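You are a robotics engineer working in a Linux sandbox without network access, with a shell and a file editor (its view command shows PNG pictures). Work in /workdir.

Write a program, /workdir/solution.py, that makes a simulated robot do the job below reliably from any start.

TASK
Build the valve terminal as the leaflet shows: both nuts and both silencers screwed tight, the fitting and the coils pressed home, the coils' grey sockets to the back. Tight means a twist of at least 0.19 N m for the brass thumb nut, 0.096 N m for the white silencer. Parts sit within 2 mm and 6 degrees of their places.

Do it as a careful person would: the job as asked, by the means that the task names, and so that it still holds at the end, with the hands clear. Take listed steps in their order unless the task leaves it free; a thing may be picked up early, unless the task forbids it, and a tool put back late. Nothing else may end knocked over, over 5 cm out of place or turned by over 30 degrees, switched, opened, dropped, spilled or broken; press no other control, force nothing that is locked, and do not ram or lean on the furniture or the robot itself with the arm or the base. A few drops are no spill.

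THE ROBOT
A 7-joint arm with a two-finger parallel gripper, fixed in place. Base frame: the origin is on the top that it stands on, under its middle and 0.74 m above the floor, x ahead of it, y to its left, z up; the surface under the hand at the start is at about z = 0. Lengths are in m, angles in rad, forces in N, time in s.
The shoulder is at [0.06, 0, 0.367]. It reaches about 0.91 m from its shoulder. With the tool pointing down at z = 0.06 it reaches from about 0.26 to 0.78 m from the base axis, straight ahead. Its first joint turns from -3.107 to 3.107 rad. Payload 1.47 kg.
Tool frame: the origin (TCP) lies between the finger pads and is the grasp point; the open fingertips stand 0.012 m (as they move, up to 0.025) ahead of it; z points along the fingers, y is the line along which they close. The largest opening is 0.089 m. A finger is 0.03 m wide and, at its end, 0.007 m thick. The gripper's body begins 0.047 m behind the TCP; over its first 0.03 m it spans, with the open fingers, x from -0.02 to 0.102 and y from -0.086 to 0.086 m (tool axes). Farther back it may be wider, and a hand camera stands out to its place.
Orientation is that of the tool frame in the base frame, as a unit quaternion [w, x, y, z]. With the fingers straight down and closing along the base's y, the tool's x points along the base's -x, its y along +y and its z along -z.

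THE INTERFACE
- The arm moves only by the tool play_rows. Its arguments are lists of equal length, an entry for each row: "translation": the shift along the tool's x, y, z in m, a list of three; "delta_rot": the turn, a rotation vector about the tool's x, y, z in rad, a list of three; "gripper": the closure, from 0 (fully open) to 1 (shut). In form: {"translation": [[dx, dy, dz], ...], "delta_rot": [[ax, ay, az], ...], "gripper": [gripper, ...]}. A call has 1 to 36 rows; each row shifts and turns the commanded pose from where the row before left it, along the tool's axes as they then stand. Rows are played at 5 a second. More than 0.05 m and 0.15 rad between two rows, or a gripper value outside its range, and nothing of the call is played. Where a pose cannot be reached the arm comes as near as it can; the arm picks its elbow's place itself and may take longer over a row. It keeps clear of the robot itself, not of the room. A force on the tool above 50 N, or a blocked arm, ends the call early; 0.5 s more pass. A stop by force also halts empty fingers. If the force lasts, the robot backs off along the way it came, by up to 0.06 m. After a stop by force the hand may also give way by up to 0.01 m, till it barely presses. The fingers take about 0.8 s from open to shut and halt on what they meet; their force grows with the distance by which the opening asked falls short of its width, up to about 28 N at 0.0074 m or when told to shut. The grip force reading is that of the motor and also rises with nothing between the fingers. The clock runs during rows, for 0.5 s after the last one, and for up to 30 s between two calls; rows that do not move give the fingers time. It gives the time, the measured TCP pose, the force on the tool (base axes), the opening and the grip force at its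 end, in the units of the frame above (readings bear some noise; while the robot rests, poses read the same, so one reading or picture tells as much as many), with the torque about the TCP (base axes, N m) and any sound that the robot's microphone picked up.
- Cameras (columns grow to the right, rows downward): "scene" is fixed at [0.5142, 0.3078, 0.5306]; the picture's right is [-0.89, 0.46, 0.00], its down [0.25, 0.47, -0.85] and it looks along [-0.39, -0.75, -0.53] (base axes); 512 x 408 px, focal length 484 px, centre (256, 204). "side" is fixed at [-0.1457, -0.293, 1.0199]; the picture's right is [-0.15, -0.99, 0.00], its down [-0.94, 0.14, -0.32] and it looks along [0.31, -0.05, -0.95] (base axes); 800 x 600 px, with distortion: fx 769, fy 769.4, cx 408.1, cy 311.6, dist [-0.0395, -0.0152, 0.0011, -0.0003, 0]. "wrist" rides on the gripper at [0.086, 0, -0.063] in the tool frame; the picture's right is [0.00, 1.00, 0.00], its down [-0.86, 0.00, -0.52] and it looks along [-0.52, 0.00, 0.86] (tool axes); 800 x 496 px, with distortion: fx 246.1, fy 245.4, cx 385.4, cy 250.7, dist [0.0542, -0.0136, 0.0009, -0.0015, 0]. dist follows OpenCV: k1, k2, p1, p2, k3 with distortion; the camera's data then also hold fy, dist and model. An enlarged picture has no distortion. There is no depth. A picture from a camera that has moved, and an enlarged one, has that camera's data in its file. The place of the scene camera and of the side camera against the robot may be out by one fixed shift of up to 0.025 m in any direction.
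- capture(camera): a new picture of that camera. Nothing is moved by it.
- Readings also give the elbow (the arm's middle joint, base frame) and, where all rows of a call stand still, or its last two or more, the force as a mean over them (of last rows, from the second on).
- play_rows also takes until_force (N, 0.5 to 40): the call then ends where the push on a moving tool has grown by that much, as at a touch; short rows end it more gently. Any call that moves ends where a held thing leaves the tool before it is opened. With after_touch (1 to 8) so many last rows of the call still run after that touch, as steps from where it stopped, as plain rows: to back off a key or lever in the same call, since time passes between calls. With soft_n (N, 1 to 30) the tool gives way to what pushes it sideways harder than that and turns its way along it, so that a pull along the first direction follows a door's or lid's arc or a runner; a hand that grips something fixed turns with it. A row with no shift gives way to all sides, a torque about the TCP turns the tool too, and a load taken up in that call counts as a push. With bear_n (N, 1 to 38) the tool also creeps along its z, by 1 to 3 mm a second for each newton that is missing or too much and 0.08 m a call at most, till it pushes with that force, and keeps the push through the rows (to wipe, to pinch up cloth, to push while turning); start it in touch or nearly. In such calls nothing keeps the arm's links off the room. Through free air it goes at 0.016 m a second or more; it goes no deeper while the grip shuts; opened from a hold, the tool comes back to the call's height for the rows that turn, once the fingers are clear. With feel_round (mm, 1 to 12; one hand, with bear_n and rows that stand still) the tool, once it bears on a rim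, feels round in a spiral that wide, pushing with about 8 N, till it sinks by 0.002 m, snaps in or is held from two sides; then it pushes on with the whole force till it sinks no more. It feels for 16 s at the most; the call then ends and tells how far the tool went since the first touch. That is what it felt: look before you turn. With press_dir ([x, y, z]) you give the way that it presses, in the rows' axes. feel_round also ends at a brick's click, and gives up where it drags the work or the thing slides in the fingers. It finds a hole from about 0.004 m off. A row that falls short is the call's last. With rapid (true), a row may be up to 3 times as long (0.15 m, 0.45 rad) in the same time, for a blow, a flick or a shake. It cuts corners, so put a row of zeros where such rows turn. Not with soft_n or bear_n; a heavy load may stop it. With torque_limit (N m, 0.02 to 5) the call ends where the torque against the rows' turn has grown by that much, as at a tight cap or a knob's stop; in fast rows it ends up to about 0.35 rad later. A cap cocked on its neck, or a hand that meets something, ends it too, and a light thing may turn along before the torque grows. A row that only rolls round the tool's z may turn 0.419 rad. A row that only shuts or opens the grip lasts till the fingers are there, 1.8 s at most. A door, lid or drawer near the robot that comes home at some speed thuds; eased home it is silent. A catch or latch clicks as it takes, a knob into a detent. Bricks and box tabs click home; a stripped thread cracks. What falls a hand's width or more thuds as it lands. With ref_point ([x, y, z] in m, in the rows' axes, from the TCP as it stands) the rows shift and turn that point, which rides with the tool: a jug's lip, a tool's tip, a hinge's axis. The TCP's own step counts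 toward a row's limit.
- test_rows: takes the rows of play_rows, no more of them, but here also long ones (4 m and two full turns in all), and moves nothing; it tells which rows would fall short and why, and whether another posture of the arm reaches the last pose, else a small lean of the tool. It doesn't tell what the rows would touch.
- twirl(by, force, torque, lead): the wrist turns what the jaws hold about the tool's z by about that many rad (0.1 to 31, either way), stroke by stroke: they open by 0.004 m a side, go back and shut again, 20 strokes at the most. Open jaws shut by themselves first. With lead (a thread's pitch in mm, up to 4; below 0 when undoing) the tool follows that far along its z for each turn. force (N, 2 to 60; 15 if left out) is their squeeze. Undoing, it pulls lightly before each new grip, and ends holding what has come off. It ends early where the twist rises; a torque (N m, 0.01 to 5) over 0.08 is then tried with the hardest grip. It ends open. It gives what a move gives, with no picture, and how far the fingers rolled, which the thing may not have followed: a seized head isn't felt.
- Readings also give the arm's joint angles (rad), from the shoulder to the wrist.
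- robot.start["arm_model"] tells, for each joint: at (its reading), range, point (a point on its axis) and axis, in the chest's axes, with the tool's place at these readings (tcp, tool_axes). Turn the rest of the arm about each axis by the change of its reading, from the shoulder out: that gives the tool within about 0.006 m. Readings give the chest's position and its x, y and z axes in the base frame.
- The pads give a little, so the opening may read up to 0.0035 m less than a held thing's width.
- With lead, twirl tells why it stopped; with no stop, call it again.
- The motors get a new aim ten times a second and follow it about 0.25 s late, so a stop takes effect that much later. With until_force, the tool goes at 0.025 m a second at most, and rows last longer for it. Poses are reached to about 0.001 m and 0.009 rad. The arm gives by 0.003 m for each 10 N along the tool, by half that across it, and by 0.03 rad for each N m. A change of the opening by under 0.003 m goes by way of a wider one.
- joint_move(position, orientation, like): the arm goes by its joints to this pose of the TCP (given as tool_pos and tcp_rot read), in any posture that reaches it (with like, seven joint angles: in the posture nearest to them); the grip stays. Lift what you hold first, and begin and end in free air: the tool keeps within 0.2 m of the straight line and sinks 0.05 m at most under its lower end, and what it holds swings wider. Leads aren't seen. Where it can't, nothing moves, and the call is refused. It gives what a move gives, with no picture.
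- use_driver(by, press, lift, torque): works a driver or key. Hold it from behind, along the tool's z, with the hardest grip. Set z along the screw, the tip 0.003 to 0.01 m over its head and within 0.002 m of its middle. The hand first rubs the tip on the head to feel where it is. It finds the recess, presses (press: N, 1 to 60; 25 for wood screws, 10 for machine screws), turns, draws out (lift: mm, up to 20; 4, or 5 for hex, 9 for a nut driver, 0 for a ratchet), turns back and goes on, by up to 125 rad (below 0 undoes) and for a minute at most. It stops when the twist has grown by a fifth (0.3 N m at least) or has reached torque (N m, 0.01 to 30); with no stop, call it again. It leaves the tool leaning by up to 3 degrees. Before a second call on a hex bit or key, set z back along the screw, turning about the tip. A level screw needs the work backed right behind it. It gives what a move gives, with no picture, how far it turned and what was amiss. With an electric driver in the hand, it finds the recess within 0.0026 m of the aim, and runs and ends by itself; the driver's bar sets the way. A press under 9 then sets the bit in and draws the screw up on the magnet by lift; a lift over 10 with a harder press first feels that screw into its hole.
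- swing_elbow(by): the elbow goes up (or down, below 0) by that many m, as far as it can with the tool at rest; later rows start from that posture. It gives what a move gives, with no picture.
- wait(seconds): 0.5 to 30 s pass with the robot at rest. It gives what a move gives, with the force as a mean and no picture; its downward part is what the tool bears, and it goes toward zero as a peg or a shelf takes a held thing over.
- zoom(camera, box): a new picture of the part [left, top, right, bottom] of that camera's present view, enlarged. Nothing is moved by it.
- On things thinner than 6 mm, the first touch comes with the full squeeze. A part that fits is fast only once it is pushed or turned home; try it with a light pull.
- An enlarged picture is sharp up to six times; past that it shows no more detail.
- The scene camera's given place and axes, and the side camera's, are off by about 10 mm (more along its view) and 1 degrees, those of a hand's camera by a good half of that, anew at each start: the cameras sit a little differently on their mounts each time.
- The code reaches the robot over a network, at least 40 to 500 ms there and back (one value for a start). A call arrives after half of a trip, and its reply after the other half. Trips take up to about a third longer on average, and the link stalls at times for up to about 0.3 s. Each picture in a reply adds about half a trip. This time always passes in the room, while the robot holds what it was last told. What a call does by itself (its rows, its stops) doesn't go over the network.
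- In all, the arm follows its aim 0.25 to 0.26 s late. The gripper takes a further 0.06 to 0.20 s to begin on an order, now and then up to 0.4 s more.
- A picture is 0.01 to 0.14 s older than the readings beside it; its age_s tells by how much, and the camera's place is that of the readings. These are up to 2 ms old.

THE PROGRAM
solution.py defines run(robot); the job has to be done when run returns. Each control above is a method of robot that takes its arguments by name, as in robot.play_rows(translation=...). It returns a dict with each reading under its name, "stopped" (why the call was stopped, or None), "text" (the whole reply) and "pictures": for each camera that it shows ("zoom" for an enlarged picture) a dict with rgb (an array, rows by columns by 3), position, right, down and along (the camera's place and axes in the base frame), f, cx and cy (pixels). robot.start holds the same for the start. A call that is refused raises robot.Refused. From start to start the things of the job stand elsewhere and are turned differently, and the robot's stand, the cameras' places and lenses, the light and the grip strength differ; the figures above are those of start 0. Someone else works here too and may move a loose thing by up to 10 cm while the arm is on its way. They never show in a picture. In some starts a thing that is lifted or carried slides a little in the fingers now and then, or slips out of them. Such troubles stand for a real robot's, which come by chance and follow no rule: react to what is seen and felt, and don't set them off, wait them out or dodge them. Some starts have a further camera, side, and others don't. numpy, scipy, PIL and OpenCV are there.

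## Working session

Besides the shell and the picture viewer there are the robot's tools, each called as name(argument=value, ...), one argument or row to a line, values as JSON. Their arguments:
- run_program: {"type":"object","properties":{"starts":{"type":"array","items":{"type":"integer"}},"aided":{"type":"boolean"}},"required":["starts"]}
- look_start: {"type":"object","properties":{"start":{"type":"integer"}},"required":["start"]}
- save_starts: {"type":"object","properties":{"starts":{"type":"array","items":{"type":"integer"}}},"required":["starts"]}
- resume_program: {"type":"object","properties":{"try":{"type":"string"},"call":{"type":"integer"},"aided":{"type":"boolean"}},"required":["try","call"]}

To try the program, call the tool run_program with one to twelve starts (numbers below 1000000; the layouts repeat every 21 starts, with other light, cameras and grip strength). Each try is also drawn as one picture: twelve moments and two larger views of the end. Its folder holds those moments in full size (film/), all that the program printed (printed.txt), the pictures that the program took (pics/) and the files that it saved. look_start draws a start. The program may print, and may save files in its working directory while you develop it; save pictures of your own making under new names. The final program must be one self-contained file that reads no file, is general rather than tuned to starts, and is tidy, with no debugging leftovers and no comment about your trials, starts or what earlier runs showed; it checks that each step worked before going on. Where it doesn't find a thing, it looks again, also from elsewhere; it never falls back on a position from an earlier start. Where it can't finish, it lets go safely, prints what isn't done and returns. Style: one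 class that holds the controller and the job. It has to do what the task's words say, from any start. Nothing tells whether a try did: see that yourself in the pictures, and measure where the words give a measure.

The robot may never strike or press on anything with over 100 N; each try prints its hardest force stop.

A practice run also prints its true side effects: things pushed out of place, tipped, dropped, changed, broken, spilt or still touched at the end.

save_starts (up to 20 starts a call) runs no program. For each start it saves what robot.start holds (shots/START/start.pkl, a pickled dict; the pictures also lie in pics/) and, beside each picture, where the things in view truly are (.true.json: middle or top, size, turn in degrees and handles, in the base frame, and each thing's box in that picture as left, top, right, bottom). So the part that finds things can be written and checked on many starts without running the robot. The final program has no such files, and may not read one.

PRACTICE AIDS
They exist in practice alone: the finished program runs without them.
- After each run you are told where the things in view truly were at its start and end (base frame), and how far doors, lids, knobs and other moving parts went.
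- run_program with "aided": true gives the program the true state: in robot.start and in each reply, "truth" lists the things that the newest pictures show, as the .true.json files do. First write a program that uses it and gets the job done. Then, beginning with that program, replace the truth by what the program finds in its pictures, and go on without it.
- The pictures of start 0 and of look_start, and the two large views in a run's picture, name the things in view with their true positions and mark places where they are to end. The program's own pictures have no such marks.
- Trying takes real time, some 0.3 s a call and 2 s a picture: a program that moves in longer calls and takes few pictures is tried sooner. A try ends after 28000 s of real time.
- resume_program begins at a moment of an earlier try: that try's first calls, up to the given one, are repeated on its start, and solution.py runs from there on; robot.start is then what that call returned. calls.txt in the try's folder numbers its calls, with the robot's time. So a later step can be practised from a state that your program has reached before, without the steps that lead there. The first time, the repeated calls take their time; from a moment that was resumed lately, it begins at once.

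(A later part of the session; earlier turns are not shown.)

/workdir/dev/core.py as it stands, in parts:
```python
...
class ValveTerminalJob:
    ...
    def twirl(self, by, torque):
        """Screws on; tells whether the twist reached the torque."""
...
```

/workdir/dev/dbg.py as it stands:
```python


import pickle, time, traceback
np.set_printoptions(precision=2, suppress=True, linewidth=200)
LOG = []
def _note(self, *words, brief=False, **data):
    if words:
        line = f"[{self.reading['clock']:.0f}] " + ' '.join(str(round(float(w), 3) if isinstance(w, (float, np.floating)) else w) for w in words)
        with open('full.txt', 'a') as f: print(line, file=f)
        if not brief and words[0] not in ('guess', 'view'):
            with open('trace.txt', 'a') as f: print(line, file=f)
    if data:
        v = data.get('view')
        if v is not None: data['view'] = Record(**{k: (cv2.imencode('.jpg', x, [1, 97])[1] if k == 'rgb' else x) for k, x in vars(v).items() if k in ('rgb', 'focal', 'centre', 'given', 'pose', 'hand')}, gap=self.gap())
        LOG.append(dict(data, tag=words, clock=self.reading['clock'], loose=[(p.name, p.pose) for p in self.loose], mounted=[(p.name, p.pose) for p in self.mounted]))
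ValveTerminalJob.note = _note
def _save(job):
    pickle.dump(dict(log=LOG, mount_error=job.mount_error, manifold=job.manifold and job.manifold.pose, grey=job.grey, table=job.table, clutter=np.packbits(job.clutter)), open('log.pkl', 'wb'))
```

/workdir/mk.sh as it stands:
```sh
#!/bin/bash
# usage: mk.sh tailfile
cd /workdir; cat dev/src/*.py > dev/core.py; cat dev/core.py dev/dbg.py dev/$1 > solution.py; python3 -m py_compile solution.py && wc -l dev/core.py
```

run_program(
  starts=[11,16,14,12,17,3],
)

```text
start 11: the program ran to its end; ended at 1303 s after 832 calls; force stops 0; side effects: none; picture: runs/022_start11/film.png
truly, at the start (base frame, m): green seal plate middle [0.314, 0.035, 0.018], turned -72.0 degrees; blue valve middle [0.061, -0.165, 0.029], turned -53.0 degrees; green seal plate middle [0.331, -0.016, 0.018], turned -72.0 degrees; red valve middle [0.175, -0.162, 0.029], turned -39.0 degrees; green seal plate middle [0.347, -0.067, 0.018], turned -72.0 degrees; yellow valve middle [0.189, -0.048, 0.029], turned 174.0 degrees; clamp bar middle [0.15, -0.319, 0.006], turned -117.0 degrees; black solenoid coil middle [0.428, -0.514, 0.013], turned -76.0 degrees; black solenoid coil middle [0.35, -0.476, 0.013], turned 141.0 degrees; black solenoid coil middle [0.006, -0.509, 0.013], turned 57.0 degrees; brass thumb nut middle [0.375, -0.137, 0.011], turned 78.0 degrees; brass thumb nut middle [0.409, -0.456, 0.011], turned -63.0 degrees; white silencer middle [0.288, -0.561, 0.01], turned -72.0 degrees; white silencer middle [0.327, -0.348, 0.022], turned 1.0 degrees; blue supply fitting middle [0.06, -0.522, 0.014], turned -27.0 degrees; fitting holder middle [0.22, -0.565, 0.007], turned -88.0 degrees
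truly, at the end (base frame, m): green seal plate middle [0.314, 0.035, 0.018], turned -72.0 degrees; blue valve middle [0.061, -0.165, 0.029], turned -53.0 degrees; green seal plate middle [0.331, -0.016, 0.018], turned -72.0 degrees; red valve middle [0.175, -0.162, 0.029], turned -39.0 degrees; green seal plate middle [0.347, -0.067, 0.018], turned -72.0 degrees; yellow valve middle [0.189, -0.048, 0.029], turned 174.0 degrees; clamp bar middle [0.15, -0.319, 0.006], turned -117.0 degrees; black solenoid coil middle [0.428, -0.514, 0.013], turned -76.0 degrees; black solenoid coil middle [0.35, -0.476, 0.013], turned 141.0 degrees; black solenoid coil middle [0.006, -0.509, 0.013], turned 57.0 degrees; brass thumb nut middle [0.375, -0.137, 0.011], turned 78.0 degrees; brass thumb nut middle [0.409, -0.456, 0.011], turned -63.0 degrees; white silencer middle [0.374, -0.343, 0.01], turned 39.0 degrees; white silencer middle [0.256, -0.189, 0.045], turned 3.0 degrees; blue supply fitting middle [0.271, -0.225, 0.035], turned 63.0 degrees; leaflet middle [0.567, -0.287, 0.133], turned -91.0 degrees
Trying again: no way was found to take the silencer.
Trying again: no way was found to take the silencer.
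Trying again: no way was found to take the silencer.
Trying again: no way was found to take the silencer.
Trying again: no way was found to take the silencer.
Trying again: no way was found to take the silencer.
Traceback (most recent call last):
  File "solution.py", line 1592, in run
    job.build()
    ~~~~~~~~~^^
  File "solution.py", line 1569, in build
    raise LookupError(f'the {name} could not be mounted')
LookupError: the silencer could not be mounted

real 985 cpu 101

start 16: the program ran to its end; ended at 478 s after 269 calls; force stops 10, the hardest at 51 N; side effects: vt mute1 is still touched; picture: runs/022_start16/film.png
truly, at the start (base frame, m): green seal plate middle [0.206, 0.055, 0.018], turned -93.0 degrees; blue valve middle [0.37, 0.075, 0.029], turned -9.0 degrees; green seal plate middle [0.203, 0.001, 0.018], turned -93.0 degrees; red valve middle [0.047, -0.284, 0.029], turned -151.0 degrees; green seal plate middle [0.2, -0.053, 0.018], turned -93.0 degrees; yellow valve middle [0.088, -0.389, 0.029], turned -62.0 degrees; clamp bar middle [0.373, -0.193, 0.006], turned 89.0 degrees; black solenoid coil middle [0.254, -0.669, 0.013], turned 76.0 degrees; black solenoid coil middle [0.309, -0.645, 0.013], turned 136.0 degrees; black solenoid coil middle [0.048, -0.543, 0.013], turned -46.0 degrees; brass thumb nut middle [0.245, -0.468, 0.011], turned -36.0 degrees; brass thumb nut middle [0.296, -0.23, 0.011], turned 166.0 degrees; white silencer middle [0.105, -0.527, 0.022], turned -95.0 degrees; white silencer middle [0.297, -0.524, 0.022], turned 64.0 degrees; blue supply fitting middle [0.295, -0.352, 0.014], turned 97.0 degrees; fitting holder middle [0.17, -0.548, 0.007], turned -90.0 degrees
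truly, at the end (base frame, m): green seal plate middle [0.206, 0.055, 0.018], turned -93.0 degrees; blue valve middle [0.37, 0.075, 0.029], turned -9.0 degrees; green seal plate middle [0.203, 0.001, 0.018], turned -93.0 degrees; red valve middle [0.047, -0.284, 0.029], turned -151.0 degrees; green seal plate middle [0.2, -0.053, 0.018], turned -93.0 degrees; yellow valve middle [0.088, -0.389, 0.029], turned -62.0 degrees; clamp bar middle [0.373, -0.193, 0.006], turned 89.0 degrees; black solenoid coil middle [0.254, -0.669, 0.013], turned 76.0 degrees; black solenoid coil middle [0.309, -0.645, 0.013], turned 136.0 degrees; black solenoid coil middle [0.048, -0.543, 0.013], turned -46.0 degrees; brass thumb nut middle [0.245, -0.468, 0.011], turned -36.0 degrees; brass thumb nut middle [0.296, -0.23, 0.011], turned 166.0 degrees; white silencer middle [0.365, -0.402, 0.022], turned 133.0 degrees; white silencer middle [0.206, -0.188, 0.047], turned 109.0 degrees; blue supply fitting middle [0.221, -0.224, 0.035], turned 143.0 degrees; seal rest middle [0.203, 0.001, 0.008], turned -93.0 degrees
Trying again: the thread did not come tight.
Trying again: the silencer cannot be put on as it sits in the fingers.
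Trying again: the hand could not rise.
Trying again: the hand could not rise.
Trying again: the silencer slipped out of the fingers.
Trying again: the hand could not rise.
Traceback (most recent call last):
  File "solution.py", line 1592, in run
    job.build()
    ~~~~~~~~~^^
  File "solution.py", line 1569, in build
    raise LookupError(f'the {name} could not be mounted')
LookupError: the silencer could not be mounted

real 451 cpu 108

start 14: the program ran to its end; ended at 411 s after 149 calls; force stops 0; side effects: none; picture: runs/022_start14/film.png
truly, at the start (base frame, m): green seal plate middle [0.325, 0.286, 0.018], turned -68.0 degrees; blue valve middle [0.268, 0.039, 0.029], turned 5.0 degrees; green seal plate middle [0.346, 0.236, 0.018], turned -68.0 degrees; red valve middle [0.225, 0.138, 0.029], turned -82.0 degrees; green seal plate middle [0.366, 0.186, 0.018], turned -68.0 degrees; yellow valve middle [0.419, -0.195, 0.029], turned 99.0 degrees; clamp bar middle [0.295, -0.091, 0.006], turned 121.0 degrees; black solenoid coil middle [0.654, -0.146, 0.013], turned -17.0 degrees; black solenoid coil middle [0.64, -0.213, 0.013], turned -147.0 degrees; black solenoid coil middle [0.448, -0.266, 0.013], turned -169.0 degrees; brass thumb nut middle [0.588, -0.018, 0.011], turned 123.0 degrees; brass thumb nut middle [0.484, 0.081, 0.011], turned -49.0 degrees; white silencer middle [0.682, -0.191, 0.022], turned -109.0 degrees; white silencer middle [0.512, -0.201, 0.015], turned 56.0 degrees; blue supply fitting middle [0.768, -0.296, 0.014], turned 90.0 degrees; seal rest middle [0.346, 0.236, 0.008], turned -68.0 degrees
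truly, at the end (base frame, m): green seal plate middle [0.325, 0.286, 0.018], turned -68.0 degrees; blue valve middle [0.268, 0.039, 0.029], turned 5.0 degrees; green seal plate middle [0.346, 0.236, 0.018], turned -68.0 degrees; red valve middle [0.225, 0.138, 0.029], turned -82.0 degrees; green seal plate middle [0.366, 0.186, 0.018], turned -68.0 degrees; yellow valve middle [0.419, -0.195, 0.029], turned 99.0 degrees; clamp bar middle [0.295, -0.091, 0.006], turned 121.0 degrees; black solenoid coil middle [0.654, -0.146, 0.013], turned -17.0 degrees; black solenoid coil middle [0.64, -0.213, 0.013], turned -147.0 degrees; black solenoid coil middle [0.448, -0.266, 0.013], turned -169.0 degrees; brass thumb nut middle [0.588, -0.018, 0.011], turned 123.0 degrees; brass thumb nut middle [0.484, 0.081, 0.011], turned -49.0 degrees; white silencer middle [0.35, 0.013, 0.045], turned -107.0 degrees; white silencer middle [0.512, -0.201, 0.015], turned 56.0 degrees; blue supply fitting middle [0.386, -0.002, 0.035], turned 23.0 degrees; fitting holder middle [0.578, -0.267, 0.007], turned -45.0 degrees
 File "solution.py", line 1592, in run
    job.build()
    ~~~~~~~~~^^
  File "solution.py", line 1563, in build
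    self.mount_part(name, at)
    ~~~~~~~~~~~~~~~^^^^^^^^^^
  File "solution.py", line 1535, in mount_part
    self.fetch(name, at)
    ~~~~~~~~~~^^^^^^^^^^
  File "solution.py", line 1403, in fetch
    part, view = self.find(name)
                 ~~~~~~~~~^^^^^^
  File "solution.py", line 1181, in find
    raise LookupError(f'no {name} was found')
LookupError: no silencer was found

real 442 cpu 115

start 12: the program ran to its end; ended at 1348 s after 527 calls; force stops 0; side effects: none; picture: runs/022_start12/film.png
truly, at the start (base frame, m): green seal plate middle [0.21, 0.053, 0.018], turned -33.0 degrees; blue valve middle [0.515, -0.08, 0.029], turned -151.0 degrees; green seal plate middle [0.255, 0.023, 0.018], turned -33.0 degrees; red valve middle [0.357, 0.228, 0.029], turned 106.0 degrees; green seal plate middle [0.3, -0.007, 0.018], turned -33.0 degrees; yellow valve middle [0.415, 0.007, 0.029], turned -171.0 degrees; clamp bar middle [0.593, -0.204, 0.006], turned -26.0 degrees; black solenoid coil middle [0.413, -0.279, 0.013], turned 69.0 degrees; black solenoid coil middle [0.471, -0.461, 0.013], turned 44.0 degrees; black solenoid coil middle [0.665, -0.542, 0.013], turned 45.0 degrees; brass thumb nut middle [0.73, -0.284, 0.011], turned 164.0 degrees; brass thumb nut middle [0.635, -0.487, 0.011], turned -168.0 degrees; white silencer middle [0.382, -0.222, 0.022], turned -152.0 degrees; white silencer middle [0.372, -0.341, 0.022], turned 47.0 degrees; blue supply fitting middle [0.653, -0.154, 0.014], turned -25.0 degrees; seal rest middle [0.255, 0.023, 0.008], turned -33.0 degrees
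truly, at the end (base frame, m): green seal plate middle [0.482, -0.198, 0.032], turned -45.0 degrees; blue valve middle [0.428, -0.144, 0.062], turned -45.0 degrees; green seal plate middle [0.455, -0.171, 0.032], turned -45.0 degrees; red valve middle [0.455, -0.171, 0.062], turned -44.0 degrees; green seal plate middle [0.427, -0.144, 0.032], turned -45.0 degrees; yellow valve middle [0.481, -0.199, 0.062], turned -45.0 degrees; clamp bar middle [0.446, -0.18, 0.069], turned -45.0 degrees; black solenoid coil middle [0.442, -0.129, 0.076], turned -44.0 degrees; black solenoid coil middle [0.469, -0.156, 0.076], turned -44.0 degrees; black solenoid coil middle [0.496, -0.184, 0.076], turned -46.0 degrees; brass thumb nut middle [0.399, -0.134, 0.086], turned 168.0 degrees; brass thumb nut middle [0.492, -0.227, 0.086], turned -162.0 degrees; white silencer middle [0.385, -0.094, 0.045], turned -146.0 degrees; white silencer middle [0.532, -0.241, 0.045], turned 70.0 degrees; blue supply fitting middle [0.421, -0.108, 0.035], turned 17.0 degrees; fitting holder middle [0.614, -0.373, 0.007], turned -45.0 degrees
Trying again: the coil is not where it was.
real 1062 cpu 90

start 17: the program ran to its end; ended at 1150 s after 639 calls; force stops 0; side effects: none; picture: runs/022_start17/film.png
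truly, at the start (base frame, m): green seal plate middle [0.312, 0.129, 0.018], turned -15.0 degrees; blue valve middle [0.303, 0.315, 0.029], turned 69.0 degrees; green seal plate middle [0.364, 0.115, 0.018], turned -15.0 degrees; red valve middle [0.38, -0.19, 0.029], turned -26.0 degrees; green seal plate middle [0.416, 0.101, 0.018], turned -15.0 degrees; yellow valve middle [0.184, -0.038, 0.029], turned 103.0 degrees; clamp bar middle [0.498, 0.012, 0.006], turned -104.0 degrees; black solenoid coil middle [0.733, -0.156, 0.013], turned 54.0 degrees; black solenoid coil middle [0.688, -0.276, 0.013], turned 52.0 degrees; black solenoid coil middle [0.718, -0.348, 0.013], turned 94.0 degrees; brass thumb nut middle [0.411, -0.265, 0.011], turned -42.0 degrees; brass thumb nut middle [0.8, -0.211, 0.011], turned -1.0 degrees; white silencer middle [0.626, -0.085, 0.022], turned 137.0 degrees; white silencer middle [0.617, -0.199, 0.022], turned 95.0 degrees; blue supply fitting middle [0.52, -0.362, 0.014], turned -109.0 degrees; seal rest middle [0.364, 0.115, 0.008], turned -15.0 degrees
truly, at the end (base frame, m): green seal plate middle [0.312, 0.129, 0.018], turned -15.0 degrees; blue valve middle [0.303, 0.315, 0.029], turned 69.0 degrees; green seal plate middle [0.364, 0.115, 0.018], turned -15.0 degrees; red valve middle [0.38, -0.19, 0.029], turned -26.0 degrees; green seal plate middle [0.416, 0.101, 0.018], turned -15.0 degrees; yellow valve middle [0.184, -0.038, 0.029], turned 103.0 degrees; clamp bar middle [0.498, 0.012, 0.006], turned -104.0 degrees; black solenoid coil middle [0.733, -0.156, 0.013], turned 54.0 degrees; black solenoid coil middle [0.688, -0.276, 0.013], turned 52.0 degrees; black solenoid coil middle [0.718, -0.348, 0.013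], turned 94.0 degrees; brass thumb nut middle [0.411, -0.265, 0.011], turned -42.0 degrees; brass thumb nut middle [0.8, -0.211, 0.011], turned -1.0 degrees; white silencer middle [0.577, -0.049, 0.01], turned 84.0 degrees; white silencer middle [0.385, -0.023, 0.045], turned 98.0 degrees; blue supply fitting middle [0.421, -0.038, 0.035], turned -42.0 degrees; leaflet middle [0.703, 0.088, 0.133], turned -43.0 degrees
Trying again: the silencer slipped out of the fingers.
Trying again: the arm was stopped on its way.
Trying again: no way was found to take the silencer.
Trying again: no way was found to take the silencer.
Trying again: no way was found to take the silencer.
Trying again: no way was found to take the silencer.
Traceback (most recent call last):
  File "solution.py", line 1592, in run
    job.build()
    ~~~~~~~~~^^
  File "solution.py", line 1569, in build
    raise LookupError(f'the {name} could not be mounted')
LookupError: the silencer could not be mounted

real 882 cpu 154

start 3: the program ran to its end; ended at 1299 s after 525 calls; force stops 0; side effects: none; picture: runs/022_start3/film.png
truly, at the start (base frame, m): green seal plate middle [0.373, 0.14, 0.018], turned -33.0 degrees; blue valve middle [0.407, -0.204, 0.029], turned 34.0 degrees; green seal plate middle [0.418, 0.11, 0.018], turned -33.0 degrees; red valve middle [0.301, 0.074, 0.029], turned -142.0 degrees; green seal plate middle [0.463, 0.081, 0.018], turned -33.0 degrees; yellow valve middle [0.324, -0.17, 0.029], turned -55.0 degrees; clamp bar middle [0.263, -0.059, 0.006], turned -103.0 degrees; black solenoid coil middle [0.755, -0.342, 0.013], turned 7.0 degrees; black solenoid coil middle [0.621, -0.095, 0.013], turned -176.0 degrees; black solenoid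 coil middle [0.653, -0.222, 0.013], turned 88.0 degrees; brass thumb nut middle [0.744, -0.24, 0.011], turned -122.0 degrees; brass thumb nut middle [0.52, -0.487, 0.011], turned -169.0 degrees; white silencer middle [0.568, -0.252, 0.026], turned 142.0 degrees; white silencer middle [0.579, -0.159, 0.022], turned -56.0 degrees; blue supply fitting middle [0.492, -0.264, 0.014], turned 74.0 degrees; seal rest middle [0.418, 0.11, 0.008], turned -33.0 degrees
truly, at the end (base frame, m): green seal plate middle [0.516, -0.163, 0.032], turned -45.0 degrees; blue valve middle [0.463, -0.109, 0.062], turned -44.0 degrees; green seal plate middle [0.49, -0.136, 0.032], turned -45.0 degrees; red valve middle [0.49, -0.136, 0.062], turned -44.0 degrees; green seal plate middle [0.462, -0.109, 0.032], turned -45.0 degrees; yellow valve middle [0.517, -0.163, 0.062], turned -45.0 degrees; clamp bar middle [0.481, -0.146, 0.069], turned -45.0 degrees; black solenoid coil middle [0.532, -0.149, 0.076], turned -45.0 degrees; black solenoid coil middle [0.504, -0.121, 0.076], turned -44.0 degrees; black solenoid coil middle [0.478, -0.094, 0.076], turned -44.0 degrees; brass thumb nut middle [0.434, -0.098, 0.086], turned -140.0 degrees; brass thumb nut middle [0.527, -0.192, 0.086], turned -165.0 degrees; white silencer middle [0.568, -0.205, 0.045], turned 151.0 degrees; white silencer middle [0.42, -0.058, 0.045], turned -121.0 degrees; blue supply fitting middle [0.456, -0.073, 0.035], turned 141.0 degrees; fitting holder middle [0.649, -0.337, 0.007], turned -45.0 degrees
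real 1002 cpu 80
```

```bash
cd /workdir; for s in 16 17; do echo == $s; grep -v -E "found|cal |mount|given" runs/022_start$s/trace.txt | cut -c1-330 | head -62 | tail -50; done
```

```text
== 16
[137] near silencer [0.05 0.04 0.06] 0.722
[144] held silencer [ 0.1 -0.  37.4] gap 19.6
[152] steady 0.7
[152] seat [ 0.02 -0.41 -0.42] [-0.16 -0.04  0.46] 0.759
[159] depth 2.995 need 2.4 [ 0.29 -0.16] [-0.5, 0.5, 1.5]
[176] twirl 0.14 [ 206.04 -190.22   70.88] ['stopped: the force on the tool passed its limit at 51 N (the readings are from after the stop); the commanded pose is now the measured one', 'fingers rolled: 5.149', 'strokes: 3']
[183] twirl 0.14 [ 205.64 -190.12   73.58] ['stops so far: 2, the hardest at 51 N', 'stopped: the force on the tool passed its limit at 50 N (the readings are from after the stop); the commanded pose is now the measured one', 'fingers rolled: 0.0', 'strokes: 0']
[186] twirl 0.14 [ 205.24 -189.82   74.08] ['stops so far: 3, the hardest at 51 N', 'stopped: the force on the tool passed its limit at 50 N (the readings are from after the stop); the commanded pose is now the measured one', 'fingers rolled: 0.0', 'strokes: 0']
[188] twirl 0.14 [ 205.24 -189.62   74.58] ['stops so far: 4, the hardest at 51 N', 'stopped: the force on the tool passed its limit at 50 N (the readings are from after the stop); the commanded pose is now the measured one', 'fingers rolled: 0.0', 'strokes: 0']
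[191] twirl 0.129 [ 204.94 -190.12   75.08] ['stops so far: 5, the hardest at 51 N', 'stopped: the force on the tool passed its limit at 50 N (the readings are from after the stop); the commanded pose is now the measured one', 'fingers rolled: 0.0', 'strokes: 0']
[194] twirl 0.129 [ 205.14 -190.12   74.68] ['stops so far: 6, the hardest at 51 N', 'stopped: the force on the tool passed its limit at 50 N (the readings are from after the stop); the commanded pose is now the measured one', 'fingers rolled: 0.0', 'strokes: 0']
[199] twirl 0.12 [ 205.54 -189.92   73.78] ['stops so far: 7, the hardest at 51 N', 'stopped: the force on the tool passed its limit at 50 N (the readings are from after the stop); the commanded pose is now the measured one', 'fingers rolled: 0.0', 'strokes: 0']
[200] TROUBLE the thread did not come tight
[208] inspect silencer [ 104.81 -528.37   -0.  ] 0.902
[208] plan silencer 0.034 seat pitch 0.0 roll 0 side 0 room 7 width 19.7
[214] near silencer [ 0.15 -0.03 -0.34] 0.68
[225] held silencer [-0.19  0.   37.43] gap 20.1
[231] steady 0.697
[231] seat [-0.05 -0.18 -0.39] [-0.02 -0.08 -0.14] 0.618
[238] depth -2.974 need 2.4 [-0.87  2.05] [0.0, 0.4, -1.4]
[243] FELT -2.874 [-0.97  2.05] stopped in row 5: it sank and bears again, or is held from two sides; the commanded pose is now the measured one ['the tool went since the first touch: [0.0, 0.0, 0.0]', 'chest position: [0.0002, 0.0002, 0.367]', 'chest axes: [[1.0, 0.0, 0.0], [0.0, 1.0, 0.0], [0.0, 0.0, 1.0]]', 'stops so far: 7, 
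[246] steady 0.356
[246] slid? [-0.29  0.04 12.59] [-0.   -0.31 -0.  ] 0.605
[246] SLIP
[249] steady 0.307
[249] slid? [ 0.07  0.04 13.24] [-0.    0.55 -0.  ] 0.743
[249] SLIP
[252] steady 0.088
[252] slid? [-0.25  0.05 12.5 ] [ 0.   -0.01  0.  ] 0.646
[252] SLIP
[255] steady 0.174
[255] slid? [-0.05  0.04 13.39] [ 0.   0.1 -0. ] 0.602
[255] SLIP
[258] steady 0.151
[258] slid? [-0.19  0.05 12.67] [ 0.   -0.03  0.  ] 0.524
[258] SLIP
[260] steady 0.178
[260] slid? [-0.16  0.05 12.36] [0.   0.07 0.  ] 0.509
[260] SLIP
[263] steady 0.092
[263] slid? [-0.09  0.04 10.91] [ 0.   -0.67 -0.  ] 0.681
[263] SLIP
[266] steady 0.166
[266] slid? [-0.09  0.05 12.26] [0.   0.24 0.  ] 0.654
[266] SLIP
[268] TROUBLE the silencer cannot be put on as it sits in the fingers
[272] steady 0.0
[272] slid? [-0. -0.  0.] [-0. -0.  0.] 0.0
[280] set down silencer [ 324.41 -345.09   -5.54] 1.0 0
[282] > play_rows [ 324.95 -344.3   131.81] [0.8, 0.2, 0.1] 34.0 None ['heard: thud']
== 17
[155] near silencer [ 0.05  0.15 -0.08] 0.581
[167] held silencer [ 0.03 -0.   36.95] gap 19.9
[174] steady 0.735
[174] seat [ 0.16  0.09 -0.28] [-0.25 -0.14 -0.44] 0.711
[183] depth 3.944 need 2.4 [-1.14  0.22] [-1.4, 1.1, 1.3]
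[251] twirl 0.14 [384.05 -22.76  60.41] ['fingers rolled: 18.169', 'strokes: 8', 'stopped: the twist at the wrist rose to the torque asked for']
[264] twirl 0.157 [384.25 -22.76  60.11] ['fingers rolled: 0.035', 'strokes: 2', 'stopped: the twist at the wrist rose to the torque asked for']
[264] VERIFY silencer [-0.02 -0.   -0.69] [-0.    0.04  0.  ] 0.672
[272] inspect silencer [625.2  -85.04   0.  ] 0.865
[272] plan silencer 0.045 seat pitch 0.0 roll 0 side 0 room 7 width 19.7
[278] near silencer [ 0.01  0.09 -0.16] 0.65
[286] held silencer [ 0.27  0.   37.51] gap 20.0
[289] TROUBLE the silencer slipped out of the fingers
[290] TROUBLE the arm was stopped on its way
[295] inspect silencer [624.55 -74.74  10.29] 0.755
[296] stereo silencer [624.51 -74.51  11.35] 92.047 0.724
[296] plan silencer 20.517 lay pitch 0.0 roll 0 side 0 room 7 width 19.7
[307] near silencer [-0.41  0.13 -0.95] 0.451
[314] held silencer [16.01 -0.   20.54] gap 19.5
[318] steady 0.661
[327] set down silencer [598.63 -50.07   9.9 ] 0.002 0
[333] inspect silencer [598.08 -52.08   9.69] 0.774
[334] stereo silencer [598.05 -52.31  10.41] 90.556 0.752
[334] plan silencer 20.012 lay pitch 0.0 roll 0 side 0 room 7 width 19.7
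[344] near silencer [0.26 0.38 0.65] 0.68
[351] held silencer [15.92 -0.   21.07] gap 19.9
[354] steady 0.59
[362] set down silencer [598.91 -49.96  10.04] 0.002 0
[368] inspect silencer [597.98 -50.05   9.53] 0.784
[370] stereo silencer [598.02 -50.21   9.48] 90.186 0.763
[370] plan silencer 20.007 lay pitch 0.0 roll 0 side 0 room 7 width 19.7
[379] near silencer [0.18 0.48 1.16] 0.691
[387] held silencer [16.14  0.   20.18] gap 19.9
[389] steady 0.669
[398] set down silencer [598.78 -50.65   9.99] -0.001 0
[404] inspect silencer [599.03 -48.34   9.94] 0.784
[405] stereo silencer [599.39 -48.29  13.03] 93.452 0.756
[405] plan silencer 20.004 lay pitch 0.0 roll 0 side 0 room 7 width 19.7
[415] near silencer [-0.12  0.   -1.95] 0.653
[422] held silencer [16.5  -0.   21.12] gap 20.1
[425] steady 0.657
[433] set down silencer [598.97 -49.61  10.17] -0.0 0
[439] inspect silencer [597.43 -51.25   9.47] 0.749
[441] stereo silencer [597.69 -51.14  11.7 ] 92.794 0.711
[441] plan silencer 20.006 lay pitch 0.0 roll 0 side 0 room 7 width 19.7
[451] near silencer [-0.02 -0.06 -0.8 ] 0.678
[458] held silencer [16.01 -0.   20.69] gap 20.0
[460] steady 0.63
[469] set down silencer [599.18 -49.46   9.92] -0.001 0
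[474] inspect silencer [598.73 -43.02   9.87] 0.779
```

```bash
cd /workdir; grep -v -E "guess|view" runs/022_start16/full.txt | awk -F'[][]' '$2>=144 && $2<=200' | cut -c1-200 | head -40; echo; grep -v -E "guess|view" runs/022_start17/full.txt | awk -F'[][]' '$2>=280 && $2<=295' | cut -c1-240; echo; grep -E "plan |TROUBLE|set down" runs/022_start11/trace.txt | head -12;  echo; grep -v -E "cal |mount|given" runs/022_start14/trace.txt | cut -c1-200 | tail -32
```

```text
[144] > play_rows [ 296.13 -524.87   37.46] [0.4, 0.1, -0.3] 19.6 None []
[144] held silencer [ 0.1 -0.  37.4] gap 19.6
[146] > play_rows [ 297.03 -523.87  129.96] [0.4, 1.3, -0.9] 19.6 None []
[148] > joint_move [ 206.23 -189.07  129.36] [-0.4, 0.2, -0.9] 19.6 None []
[152] > play_rows [ 205.83 -189.57   75.36] [0.2, -0.2, 0.0] 19.6 None []
[152] > zoom [ 205.83 -189.57   75.36] [0.2, -0.2, 0.0] 19.6 None []
[152] steady 0.7
[152] seat [ 0.02 -0.41 -0.42] [-0.16 -0.04  0.46] 0.759
[153] > joint_move [ 205.64 -189.12   68.88] [0.2, 0.0, 0.0] 19.6 None []
[153] miss [-0.19 -0.44 -0.4 ] [ 2.32  0.56 -3.33]
[154] > joint_move [ 205.34 -190.12   68.58] [0.2, 0.6, 1.3] 19.6 None []
[154] miss [ 0.11  0.56 -0.1 ] [-0.41 -0.17 -3.33]
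[155] > joint_move [ 205.54 -189.12   68.48] [0.1, -0.5, -0.1] 19.6 None []
[155] miss [-0.09 -0.44 -0.  ] [-0.41 -0.17  8.32]
[156] > joint_move [ 205.24 -189.92   68.38] [-0.3, -0.2, 0.0] 19.6 None []
[156] miss [0.21 0.36 0.1 ] [-0.41 -0.17 -2.34]
[157] > joint_move [ 205.34 -189.02   68.38] [0.7, 0.6, -1.0] 19.6 None []
[157] miss [ 0.11 -0.54  0.1 ] [-0.41 -0.17 -2.34]
[159] > play_rows [ 205.74 -189.72   63.98] [-0.5, 0.5, 1.5] 19.6 stopped in row 9: the force on the tool changed by as much as was asked; the commanded pose now lies on the row's line, as far along a
[159] depth 2.995 need 2.4 [ 0.29 -0.16] [-0.5, 0.5, 1.5]
[176] > twirl [ 206.04 -190.22   70.88] [3.0, -0.6, -5.4] 17.1 the force on the tool passed its limit at 51 N (the readings are from after the stop); the commanded pose is now the measured one []
[176] twirl 0.14 [ 206.04 -190.22   70.88] ['stopped: the force on the tool passed its limit at 51 N (the readings are from after the stop); the commanded pose is now the measured one', 'fingers rolle
[177] > joint_move [ 206.14 -190.12   70.88] [3.8, -2.0, -7.2] 17.1 None []
[177] miss [-0.69  0.56  0.  ] [0.43 3.06 1.96]
[178] > joint_move [ 206.14 -190.12   70.98] [5.0, -5.4, -21.4] 17.1 None []
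[178] miss [-0.69  0.56 -0.1 ] [-1.54  3.39  1.96]
[179] > joint_move [ 206.24 -190.02   71.18] [6.3, -8.2, -26.7] 17.1 None []
[179] miss [-0.79  0.46 -0.3 ] [4.05 0.44 3.94]
[180] > joint_move [ 206.14 -190.12   71.18] [0.7, -0.7, 11.5] 17.1 None []
[180] miss [-0.69  0.56 -0.3 ] [ 1.75 -1.21 -2.31]
[181] > joint_move [ 206.14 -190.12   71.18] [2.2, -2.2, 7.3] 17.1 None []
[181] miss [-0.69  0.56 -0.3 ] [ 0.1   1.09 -2.31]
[183] > twirl [ 205.64 -190.12   73.58] [1.1, 0.2, 1.4] 17.1 the force on the tool passed its limit at 50 N (the readings are from after the stop); the commanded pose is now the measured one []
[183] twirl 0.14 [ 205.64 -190.12   73.58] ['stops so far: 2, the hardest at 51 N', 'stopped: the force on the tool passed its limit at 50 N (the readings are from after the stop); the commanded pose 
[184] > joint_move [ 205.44 -190.12   73.48] [-3.2, 3.0, 16.7] 17.1 None []
[184] miss [0.01 0.56 0.1 ] [-4.5  -2.19  2.  ]
[186] > twirl [ 205.24 -189.82   74.08] [2.1, -3.4, -13.8] 17.1 the force on the tool passed its limit at 50 N (the readings are from after the stop); the commanded pose is now the measured one []
[186] twirl 0.14 [ 205.24 -189.82   74.08] ['stops so far: 3, the hardest at 51 N', 'stopped: the force on the tool passed its limit at 50 N (the readings are from after the stop); the commanded pose 
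[187] > joint_move [ 205.34 -189.72   74.08] [-1.0, 1.7, 8.7] 17.1 None []
[187] miss [0.11 0.16 0.  ] [-0.23 -0.88 -0.  ]

[280] > joint_move [625.11 -85.49  72.45] [0.0, 0.1, 0.5] 33.6 None []
[280] miss [0.09 0.54 0.46] [-1.32  0.6   0.34]
[282] > play_rows [625.01 -84.99  39.25] [-0.4, -0.5, -0.2] 33.6 None []
[283] > joint_move [624.81 -84.99  37.15] [0.2, -0.1, 0.6] 33.6 None []
[283] miss [ 0.39  0.04 -0.03] [-1.32  0.6   0.34]
[285] > play_rows [624.91 -84.99  37.35] [-0.5, 0.1, 0.4] 20.0 None []
[286] > play_rows [624.91 -84.99  37.35] [0.6, 0.5, 0.9] 20.0 None []
[286] held silencer [ 0.27  0.   37.51] gap 20.0
[288] > play_rows [625.61 -85.69 115.75] [0.5, -1.0, 0.2] 20.0 None []
[289] > joint_move [ 530.31 -170.09  116.05] [0.2, -0.1, 0.5] 9.5 None []
[289] TROUBLE the silencer slipped out of the fingers
[290] > joint_move [ 531.01 -170.09  116.45] [0.9, 0.3, 0.8] 9.5 the held thing left the tool; the commanded pose is now the measured one []
[290] TROUBLE the arm was stopped on its way
[292] > joint_move [ 467.11 -147.19  216.95] [0.1, 0.2, 0.0] 9.5 None []
[292] > zoom [ 467.11 -147.19  216.95] [0.1, 0.2, 0.0] 9.5 None []
[292] found silencer 1.349 [625.31 -74.9   10.62] -0.036
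[295] > joint_move [550.02 -83.06 116.57] [0.6, 0.6, 1.2] 9.5 None []
[295] > zoom [550.02 -83.06 116.57] [0.6, 0.6, 1.2] 9.5 None []
[295] inspect silencer [624.55 -74.74  10.29] 0.755

[100] plan fitting 0.0 seat pitch 0.0 roll 0 side 0 room 7 width 15
[138] plan silencer 0.051 seat pitch 0.0 roll 0 side 0 room 7 width 19.7
[270] plan silencer 20.498 lay pitch 0.0 roll 0 side 0 room 7 width 19.7
[295] set down silencer [ 359.43 -351.34    9.84] -0.0 0
[302] plan silencer 20.003 lay pitch 0.0 roll 0 side 0 room 7 width 19.7
[327] set down silencer [ 359.63 -350.8     9.48] -0.001 0
[332] plan silencer 20.0 lay pitch 0.0 roll 0 side 0 room 7 width 19.7
[355] set down silencer [ 360.33 -351.      9.73] 0.003 0
[360] plan silencer 20.002 lay pitch 0.0 roll 0 side 0 room 7 width 19.7
[382] set down silencer [ 360.23 -351.31    9.76] 0.003 0
[388] plan silencer 20.005 lay pitch 0.0 roll 0 side 0 room 7 width 19.7
[411] set down silencer [ 358.58 -351.03    9.5 ] -0.001 0

[56] found bar 1.679 [295.08 -90.06   0.01] 1.0
[56] found coil 1.676 [ 637.2  -208.04    0.  ] 1.0
[56] found coil 1.666 [ 653.05 -149.78   -0.  ] 1.0
[56] found fitting 1.618 [ 768.6  -295.93   -0.01] 1.0
[56] found blue valve 1.602 [267.73  40.52  -0.01] 1.0
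[56] found red valve 1.585 [223.92 139.43   0.  ] 1.0
[56] found coil 1.567 [ 445.65 -259.47    0.01] 1.0
[56] found silencer 1.512 [ 681.54 -189.55   -0.01] 1.0
[56] found plate 1.482 [325.62 287.12  16.  ] 1.0
[56] found plate 1.443 [346.21 236.97  15.99] 1.0
[56] found yellow valve 1.431 [ 419.18 -193.47   -0.03] 1.0
[56] found plate 1.424 [365.73 187.78  16.  ] 1.0
[110] inspect fitting [ 767.98 -295.7    -0.01] 0.992
[110] plan fitting 1.447 seat pitch 16.0 roll 0 side 0 room 7 width 15
[119] near fitting [-0.04 -0.02  0.44] 0.738
[127] held fitting [-4.88 -0.   37.8 ] gap 15.0
[135] steady 0.702
[135] seat [-0.27  0.45  0.25] [ 0.01 -0.1  -0.54] 0.787
[144] depth 7.711 need 3.5 [0.02 0.17] [-0.6, -1.6, 2.1]
[145] > play_rows [385.59   3.82  59.13] [-1.0, -2.2, 4.9] 15.0 None ['heard: snap']
[145] pushed 0.189 [-1.0, -2.2, 4.9] True
[150] VERIFY fitting [-0.    0.    0.09] [ 0.04  0.06 -0.  ] 0.968
[156] inspect silencer [ 680.93 -189.78    0.  ] 0.859
[156] plan silencer 0.014 seat pitch 0.0 roll 0 side 0 room 7 width 19.7
[163] near silencer [ 0.01  0.02 -0.03] 0.659
[174] held silencer [-0.23 -0.   38.44] gap 20.1
[183] steady 0.585
[183] seat [-0.36  0.03 -0.57] [-0.01  0.03  0.28] 0.717
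[189] depth 3.274 need 2.4 [0.56 0.21] [0.4, -0.1, 0.3]
[256] twirl 0.14 [348.83  13.4   61.69] ['fingers rolled: 18.186', 'strokes: 8', 'stopped: the twist at the wrist rose to the torque asked for']
[269] twirl 0.157 [349.43  13.5   60.69] ['fingers rolled: 0.035', 'strokes: 2', 'stopped: the twist at the wrist rose to the torque asked for']
[270] VERIFY silencer [-0.02 -0.01 -0.27] [-0.02  0.04  0.  ] 0.712
```

```bash
cd /workdir; ls runs/022_start16/film; grep -n twirl runs/022_start16/calls.txt | head -3; sed -n 85,100p runs/022_start16/calls.txt; grep -E "mount" runs/022_start16/trace.txt
```

```text
00_0s.png
01_24s.png
02_53s.png
03_102s.png
04_122s.png
05_145s.png
06_196s.png
07_232s.png
08_272s.png
09_328s.png
10_420s.png
11_478s.png
83:83 176.1 s twirl
89:89 182.6 s twirl
91:91 185.6 s twirl
85 178.0 s joint_move
86 178.9 s joint_move
87 179.8 s joint_move
88 180.8 s joint_move
89 182.6 s twirl
90 183.5 s joint_move
91 185.6 s twirl
92 186.6 s joint_move
93 188.1 s twirl
94 189.0 s joint_move
95 190.9 s twirl
96 191.8 s joint_move
97 192.8 s joint_move
98 194.5 s twirl
99 195.4 s joint_move
100 196.3 s joint_move
[35] mount [-2.93  2.62  0.1 ] [ 9.09 -6.9   3.05] [ 199.79 -293.6 ] -1.572 0.12
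```

View /workdir/runs/022_start16/film.png

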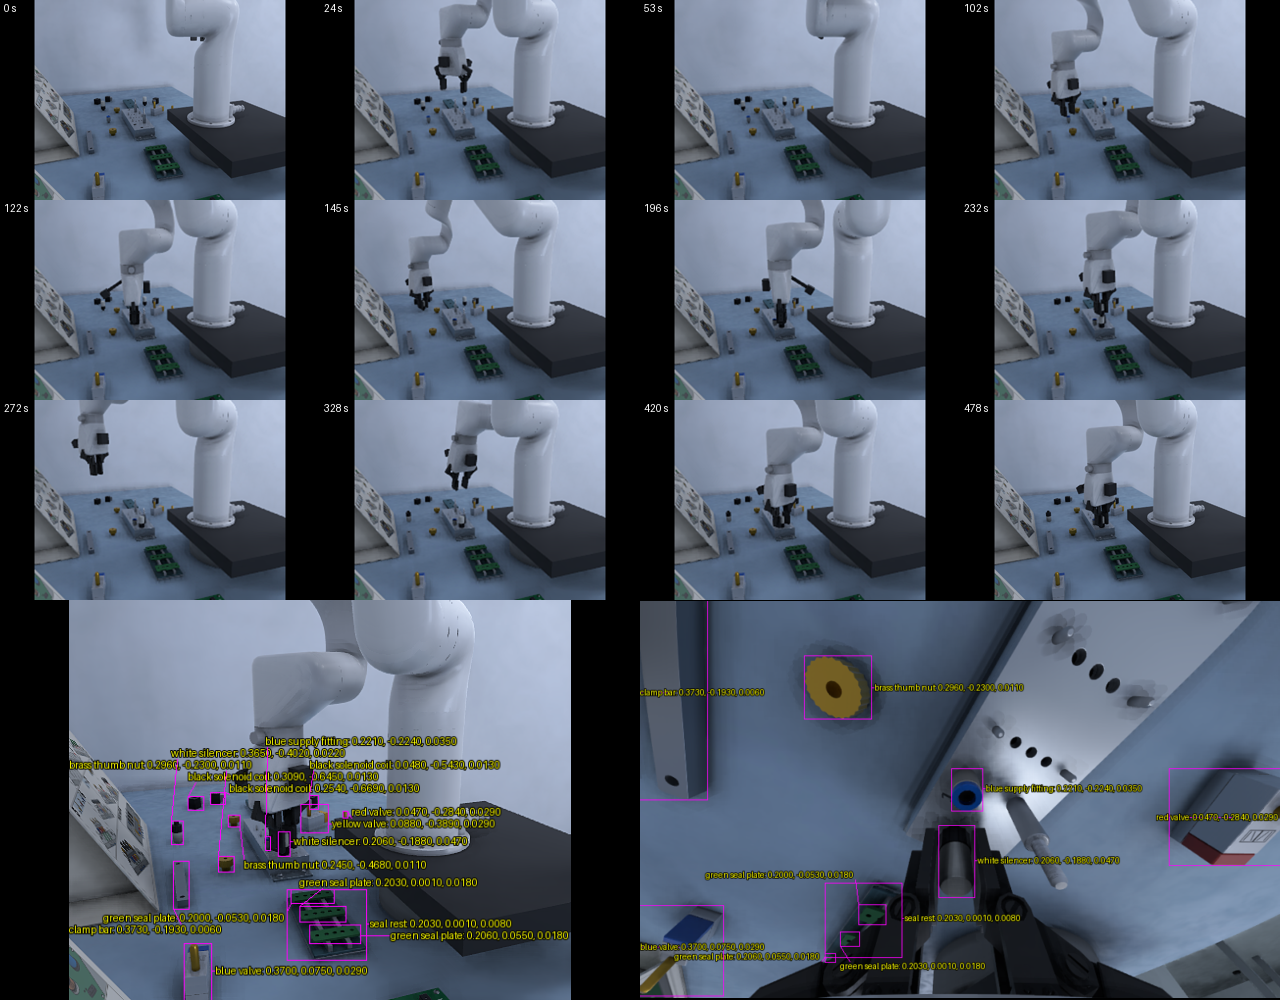

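```bash
cd /workdir; cat > dev/t_tw.py <<'E'
def run(robot):
    r = robot.start
    def show(tag, r):
        R = Rotation.from_quat(np.roll(r['tcp_rot'], -1)).as_matrix()
        print(tag, round(r['clock']), np.array(r['tool_pos']) * 1e3, 'yaw', round(np.arctan2(R[1, 0], R[0, 0]), 2), 'tilt', round(np.arccos(-R[2, 2]), 3), np.array(r['joint angles']), r['finger_gap'], r['ft_force'], r['wrist_torque'], [l for l in r['text'].split('\n') if 'rolled' in l or 'strokes' in l or 'stopped' in l])
    show('start', r)
    for sign in (1, -1):
        for a in (1, 1.5, 2, 2.4, 2.8):
            t = robot.test_rows(translation=[[0, 0, 0]], delta_rot=[[0, 0, sign * a]], gripper=[.9])
            print(sign * a, t['text'][:230].replace('\n', ' | '))
    def back(a):
        n = int(np.ceil(abs(a) / .4)); return robot.play_rows(translation=[[0, 0, 0]] * n, delta_rot=[[0, 0, -a / n]] * n, gripper=[1 - 28 / 88.7] * n)
    for by in (.6, 1.2, 1.8):
        show(f'twirl {by}', robot.twirl(by=by, lead=1, torque=.14, force=20))
        show('back', back(by))
    show('back', back(1.2))
    show('twirl 2.4', robot.twirl(by=2.4, lead=1, torque=.14, force=20))
    show('back', back(2.4))
    show('twirl 3', robot.twirl(by=3, lead=1, torque=.14, force=20))
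E
./mk.sh t_tw.py
```

```text
1570 dev/core.py
```

resume_program(
  try="022_start16",
  call=82,
)

```text
start 16: the program ran to its end; ended at 208 s after 20 calls; force stops 0; side effects: none; picture: runs/023_start16/film.png
truly, at the start (base frame, m): green seal plate middle [0.206, 0.055, 0.018], turned -93.0 degrees; blue valve middle [0.37, 0.075, 0.029], turned -9.0 degrees; green seal plate middle [0.203, 0.001, 0.018], turned -93.0 degrees; red valve middle [0.047, -0.284, 0.029], turned -151.0 degrees; green seal plate middle [0.2, -0.053, 0.018], turned -93.0 degrees; yellow valve middle [0.088, -0.389, 0.029], turned -62.0 degrees; clamp bar middle [0.373, -0.193, 0.006], turned 89.0 degrees; black solenoid coil middle [0.254, -0.669, 0.013], turned 76.0 degrees; black solenoid coil middle [0.309, -0.645, 0.013], turned 136.0 degrees; black solenoid coil middle [0.048, -0.543, 0.013], turned -46.0 degrees; brass thumb nut middle [0.245, -0.468, 0.011], turned -36.0 degrees; brass thumb nut middle [0.296, -0.23, 0.011], turned 166.0 degrees; white silencer middle [0.105, -0.527, 0.022], turned -95.0 degrees; white silencer middle [0.297, -0.524, 0.022], turned 64.0 degrees; blue supply fitting middle [0.295, -0.352, 0.014], turned 97.0 degrees; fitting holder middle [0.17, -0.548, 0.007], turned -90.0 degrees
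truly, at the end (base frame, m): green seal plate middle [0.206, 0.055, 0.018], turned -93.0 degrees; blue valve middle [0.37, 0.075, 0.029], turned -9.0 degrees; green seal plate middle [0.203, 0.001, 0.018], turned -93.0 degrees; red valve middle [0.047, -0.284, 0.029], turned -151.0 degrees; green seal plate middle [0.2, -0.053, 0.018], turned -93.0 degrees; yellow valve middle [0.088, -0.389, 0.029], turned -62.0 degrees; clamp bar middle [0.373, -0.193, 0.006], turned 89.0 degrees; black solenoid coil middle [0.254, -0.669, 0.013], turned 76.0 degrees; black solenoid coil middle [0.309, -0.645, 0.013], turned 136.0 degrees; black solenoid coil middle [0.048, -0.543, 0.013], turned -46.0 degrees; brass thumb nut middle [0.245, -0.468, 0.011], turned -36.0 degrees; brass thumb nut middle [0.296, -0.23, 0.011], turned 166.0 degrees; white silencer middle [0.105, -0.527, 0.022], turned -95.0 degrees; white silencer middle [0.206, -0.188, 0.046], turned -91.0 degrees; blue supply fitting middle [0.221, -0.224, 0.035], turned 143.0 degrees; seal rest middle [0.203, 0.001, 0.008], turned -93.0 degrees
start 160 [ 206.2 -188.7   63.7] yaw -1.05 tilt 0.003 [-0.92  0.11  0.    3.03 -0.01 -0.    0.14] 0.0195 [-0.3, 0.5, 1.3] [-0.05, 0.01, 0.0] ["stopped in row 9: the force on the tool changed by as much as was asked; the commanded pose now lies on the row's line, as far along as the tool got"]
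1 every row is in reach
1.5 every row is in reach
2 every row is in reach
2.4 every row is in reach
2.8 every row is in reach
-1 every row is in reach
-1.5 every row is in reach
-2 every row is in reach
-2.4 every row is in reach
-2.8 every row is in reach
twirl 0.6 168 [ 206.1 -188.8   63.6] yaw -1.65 tilt 0.003 [-0.81  0.11 -0.02  3.02  0.26  0.01  0.56] 0.0295 [-0.1, 0.6, -0.2] [0.01, -0.04, 0.01] ['fingers rolled: 0.593', 'strokes: 1']
back 170 [ 206.9 -188.    64.2] yaw -1.05 tilt 0.004 [-0.92  0.1   0.01  3.03  0.01  0.01  0.13] 0.028 [-0.1, 0.7, 1.1] [0.01, -0.02, 0.04] []
twirl 1.2 177 [ 206.  -188.5   63.9] yaw -2.25 tilt 0.004 [-0.61  0.12 -0.12  3.    0.6   0.03  0.92] 0.0295 [-0.3, 0.2, -0.2] [-0.02, 0.01, -0.01] ['fingers rolled: 1.204', 'strokes: 2']
back 179 [ 206.1 -188.3   64.3] yaw -1.05 tilt 0.006 [-0.83  0.1  -0.03  3.02  0.16  0.02  0.03] 0.0285 [0.2, -0.2, 0.5] [0.0, 0.01, 0.02] []
twirl 1.8 186 [ 205.6 -188.2   63.9] yaw -2.85 tilt 0.003 [-0.46  0.13 -0.22  2.98  0.79  0.04  1.38] 0.0297 [-0.3, 0.6, -0.1] [0.01, 0.01, 0.02] ['fingers rolled: 1.798', 'strokes: 2']
back 188 [ 206.2 -188.3   63.8] yaw -1.04 tilt 0.004 [-0.84  0.11 -0.01  3.02  0.2   0.01 -0.01] 0.0276 [0.1, 0.4, -0.5] [-0.02, 0.02, -0.01] []
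back 190 [ 205.7 -189.    64. ] yaw 0.16 tilt 0.004 [-1.02  0.11  0.02  3.02 -0.29  0.02 -0.87] 0.0276 [0.1, -0.1, 1.7] [0.02, -0.03, 0.01] []
twirl 2.4 198 [ 206.4 -188.2   63.4] yaw -2.25 tilt 0.002 [-0.59  0.13 -0.12  3.    0.66  0.03  0.88] 0.0298 [0.3, -0.2, 0.3] [0.01, 0.02, 0.0] ['fingers rolled: 2.409', 'strokes: 2']
back 200 [ 206.4 -187.9   64.7] yaw 0.16 tilt 0.004 [-1.    0.1   0.01  3.02 -0.27  0.02 -0.88] 0.0276 [-0.3, 0.5, -0.6] [0.0, 0.0, 0.02] []
twirl 3 208 [ 204.7 -188.3   64.3] yaw -2.85 tilt 0.004 [-0.4   0.13 -0.28  2.98  0.78  0.05  1.39] 0.0296 [-0.3, 0.3, 0.1] [0.01, 0.0, -0.01] ['fingers rolled: 3.002', 'strokes: 2']
```

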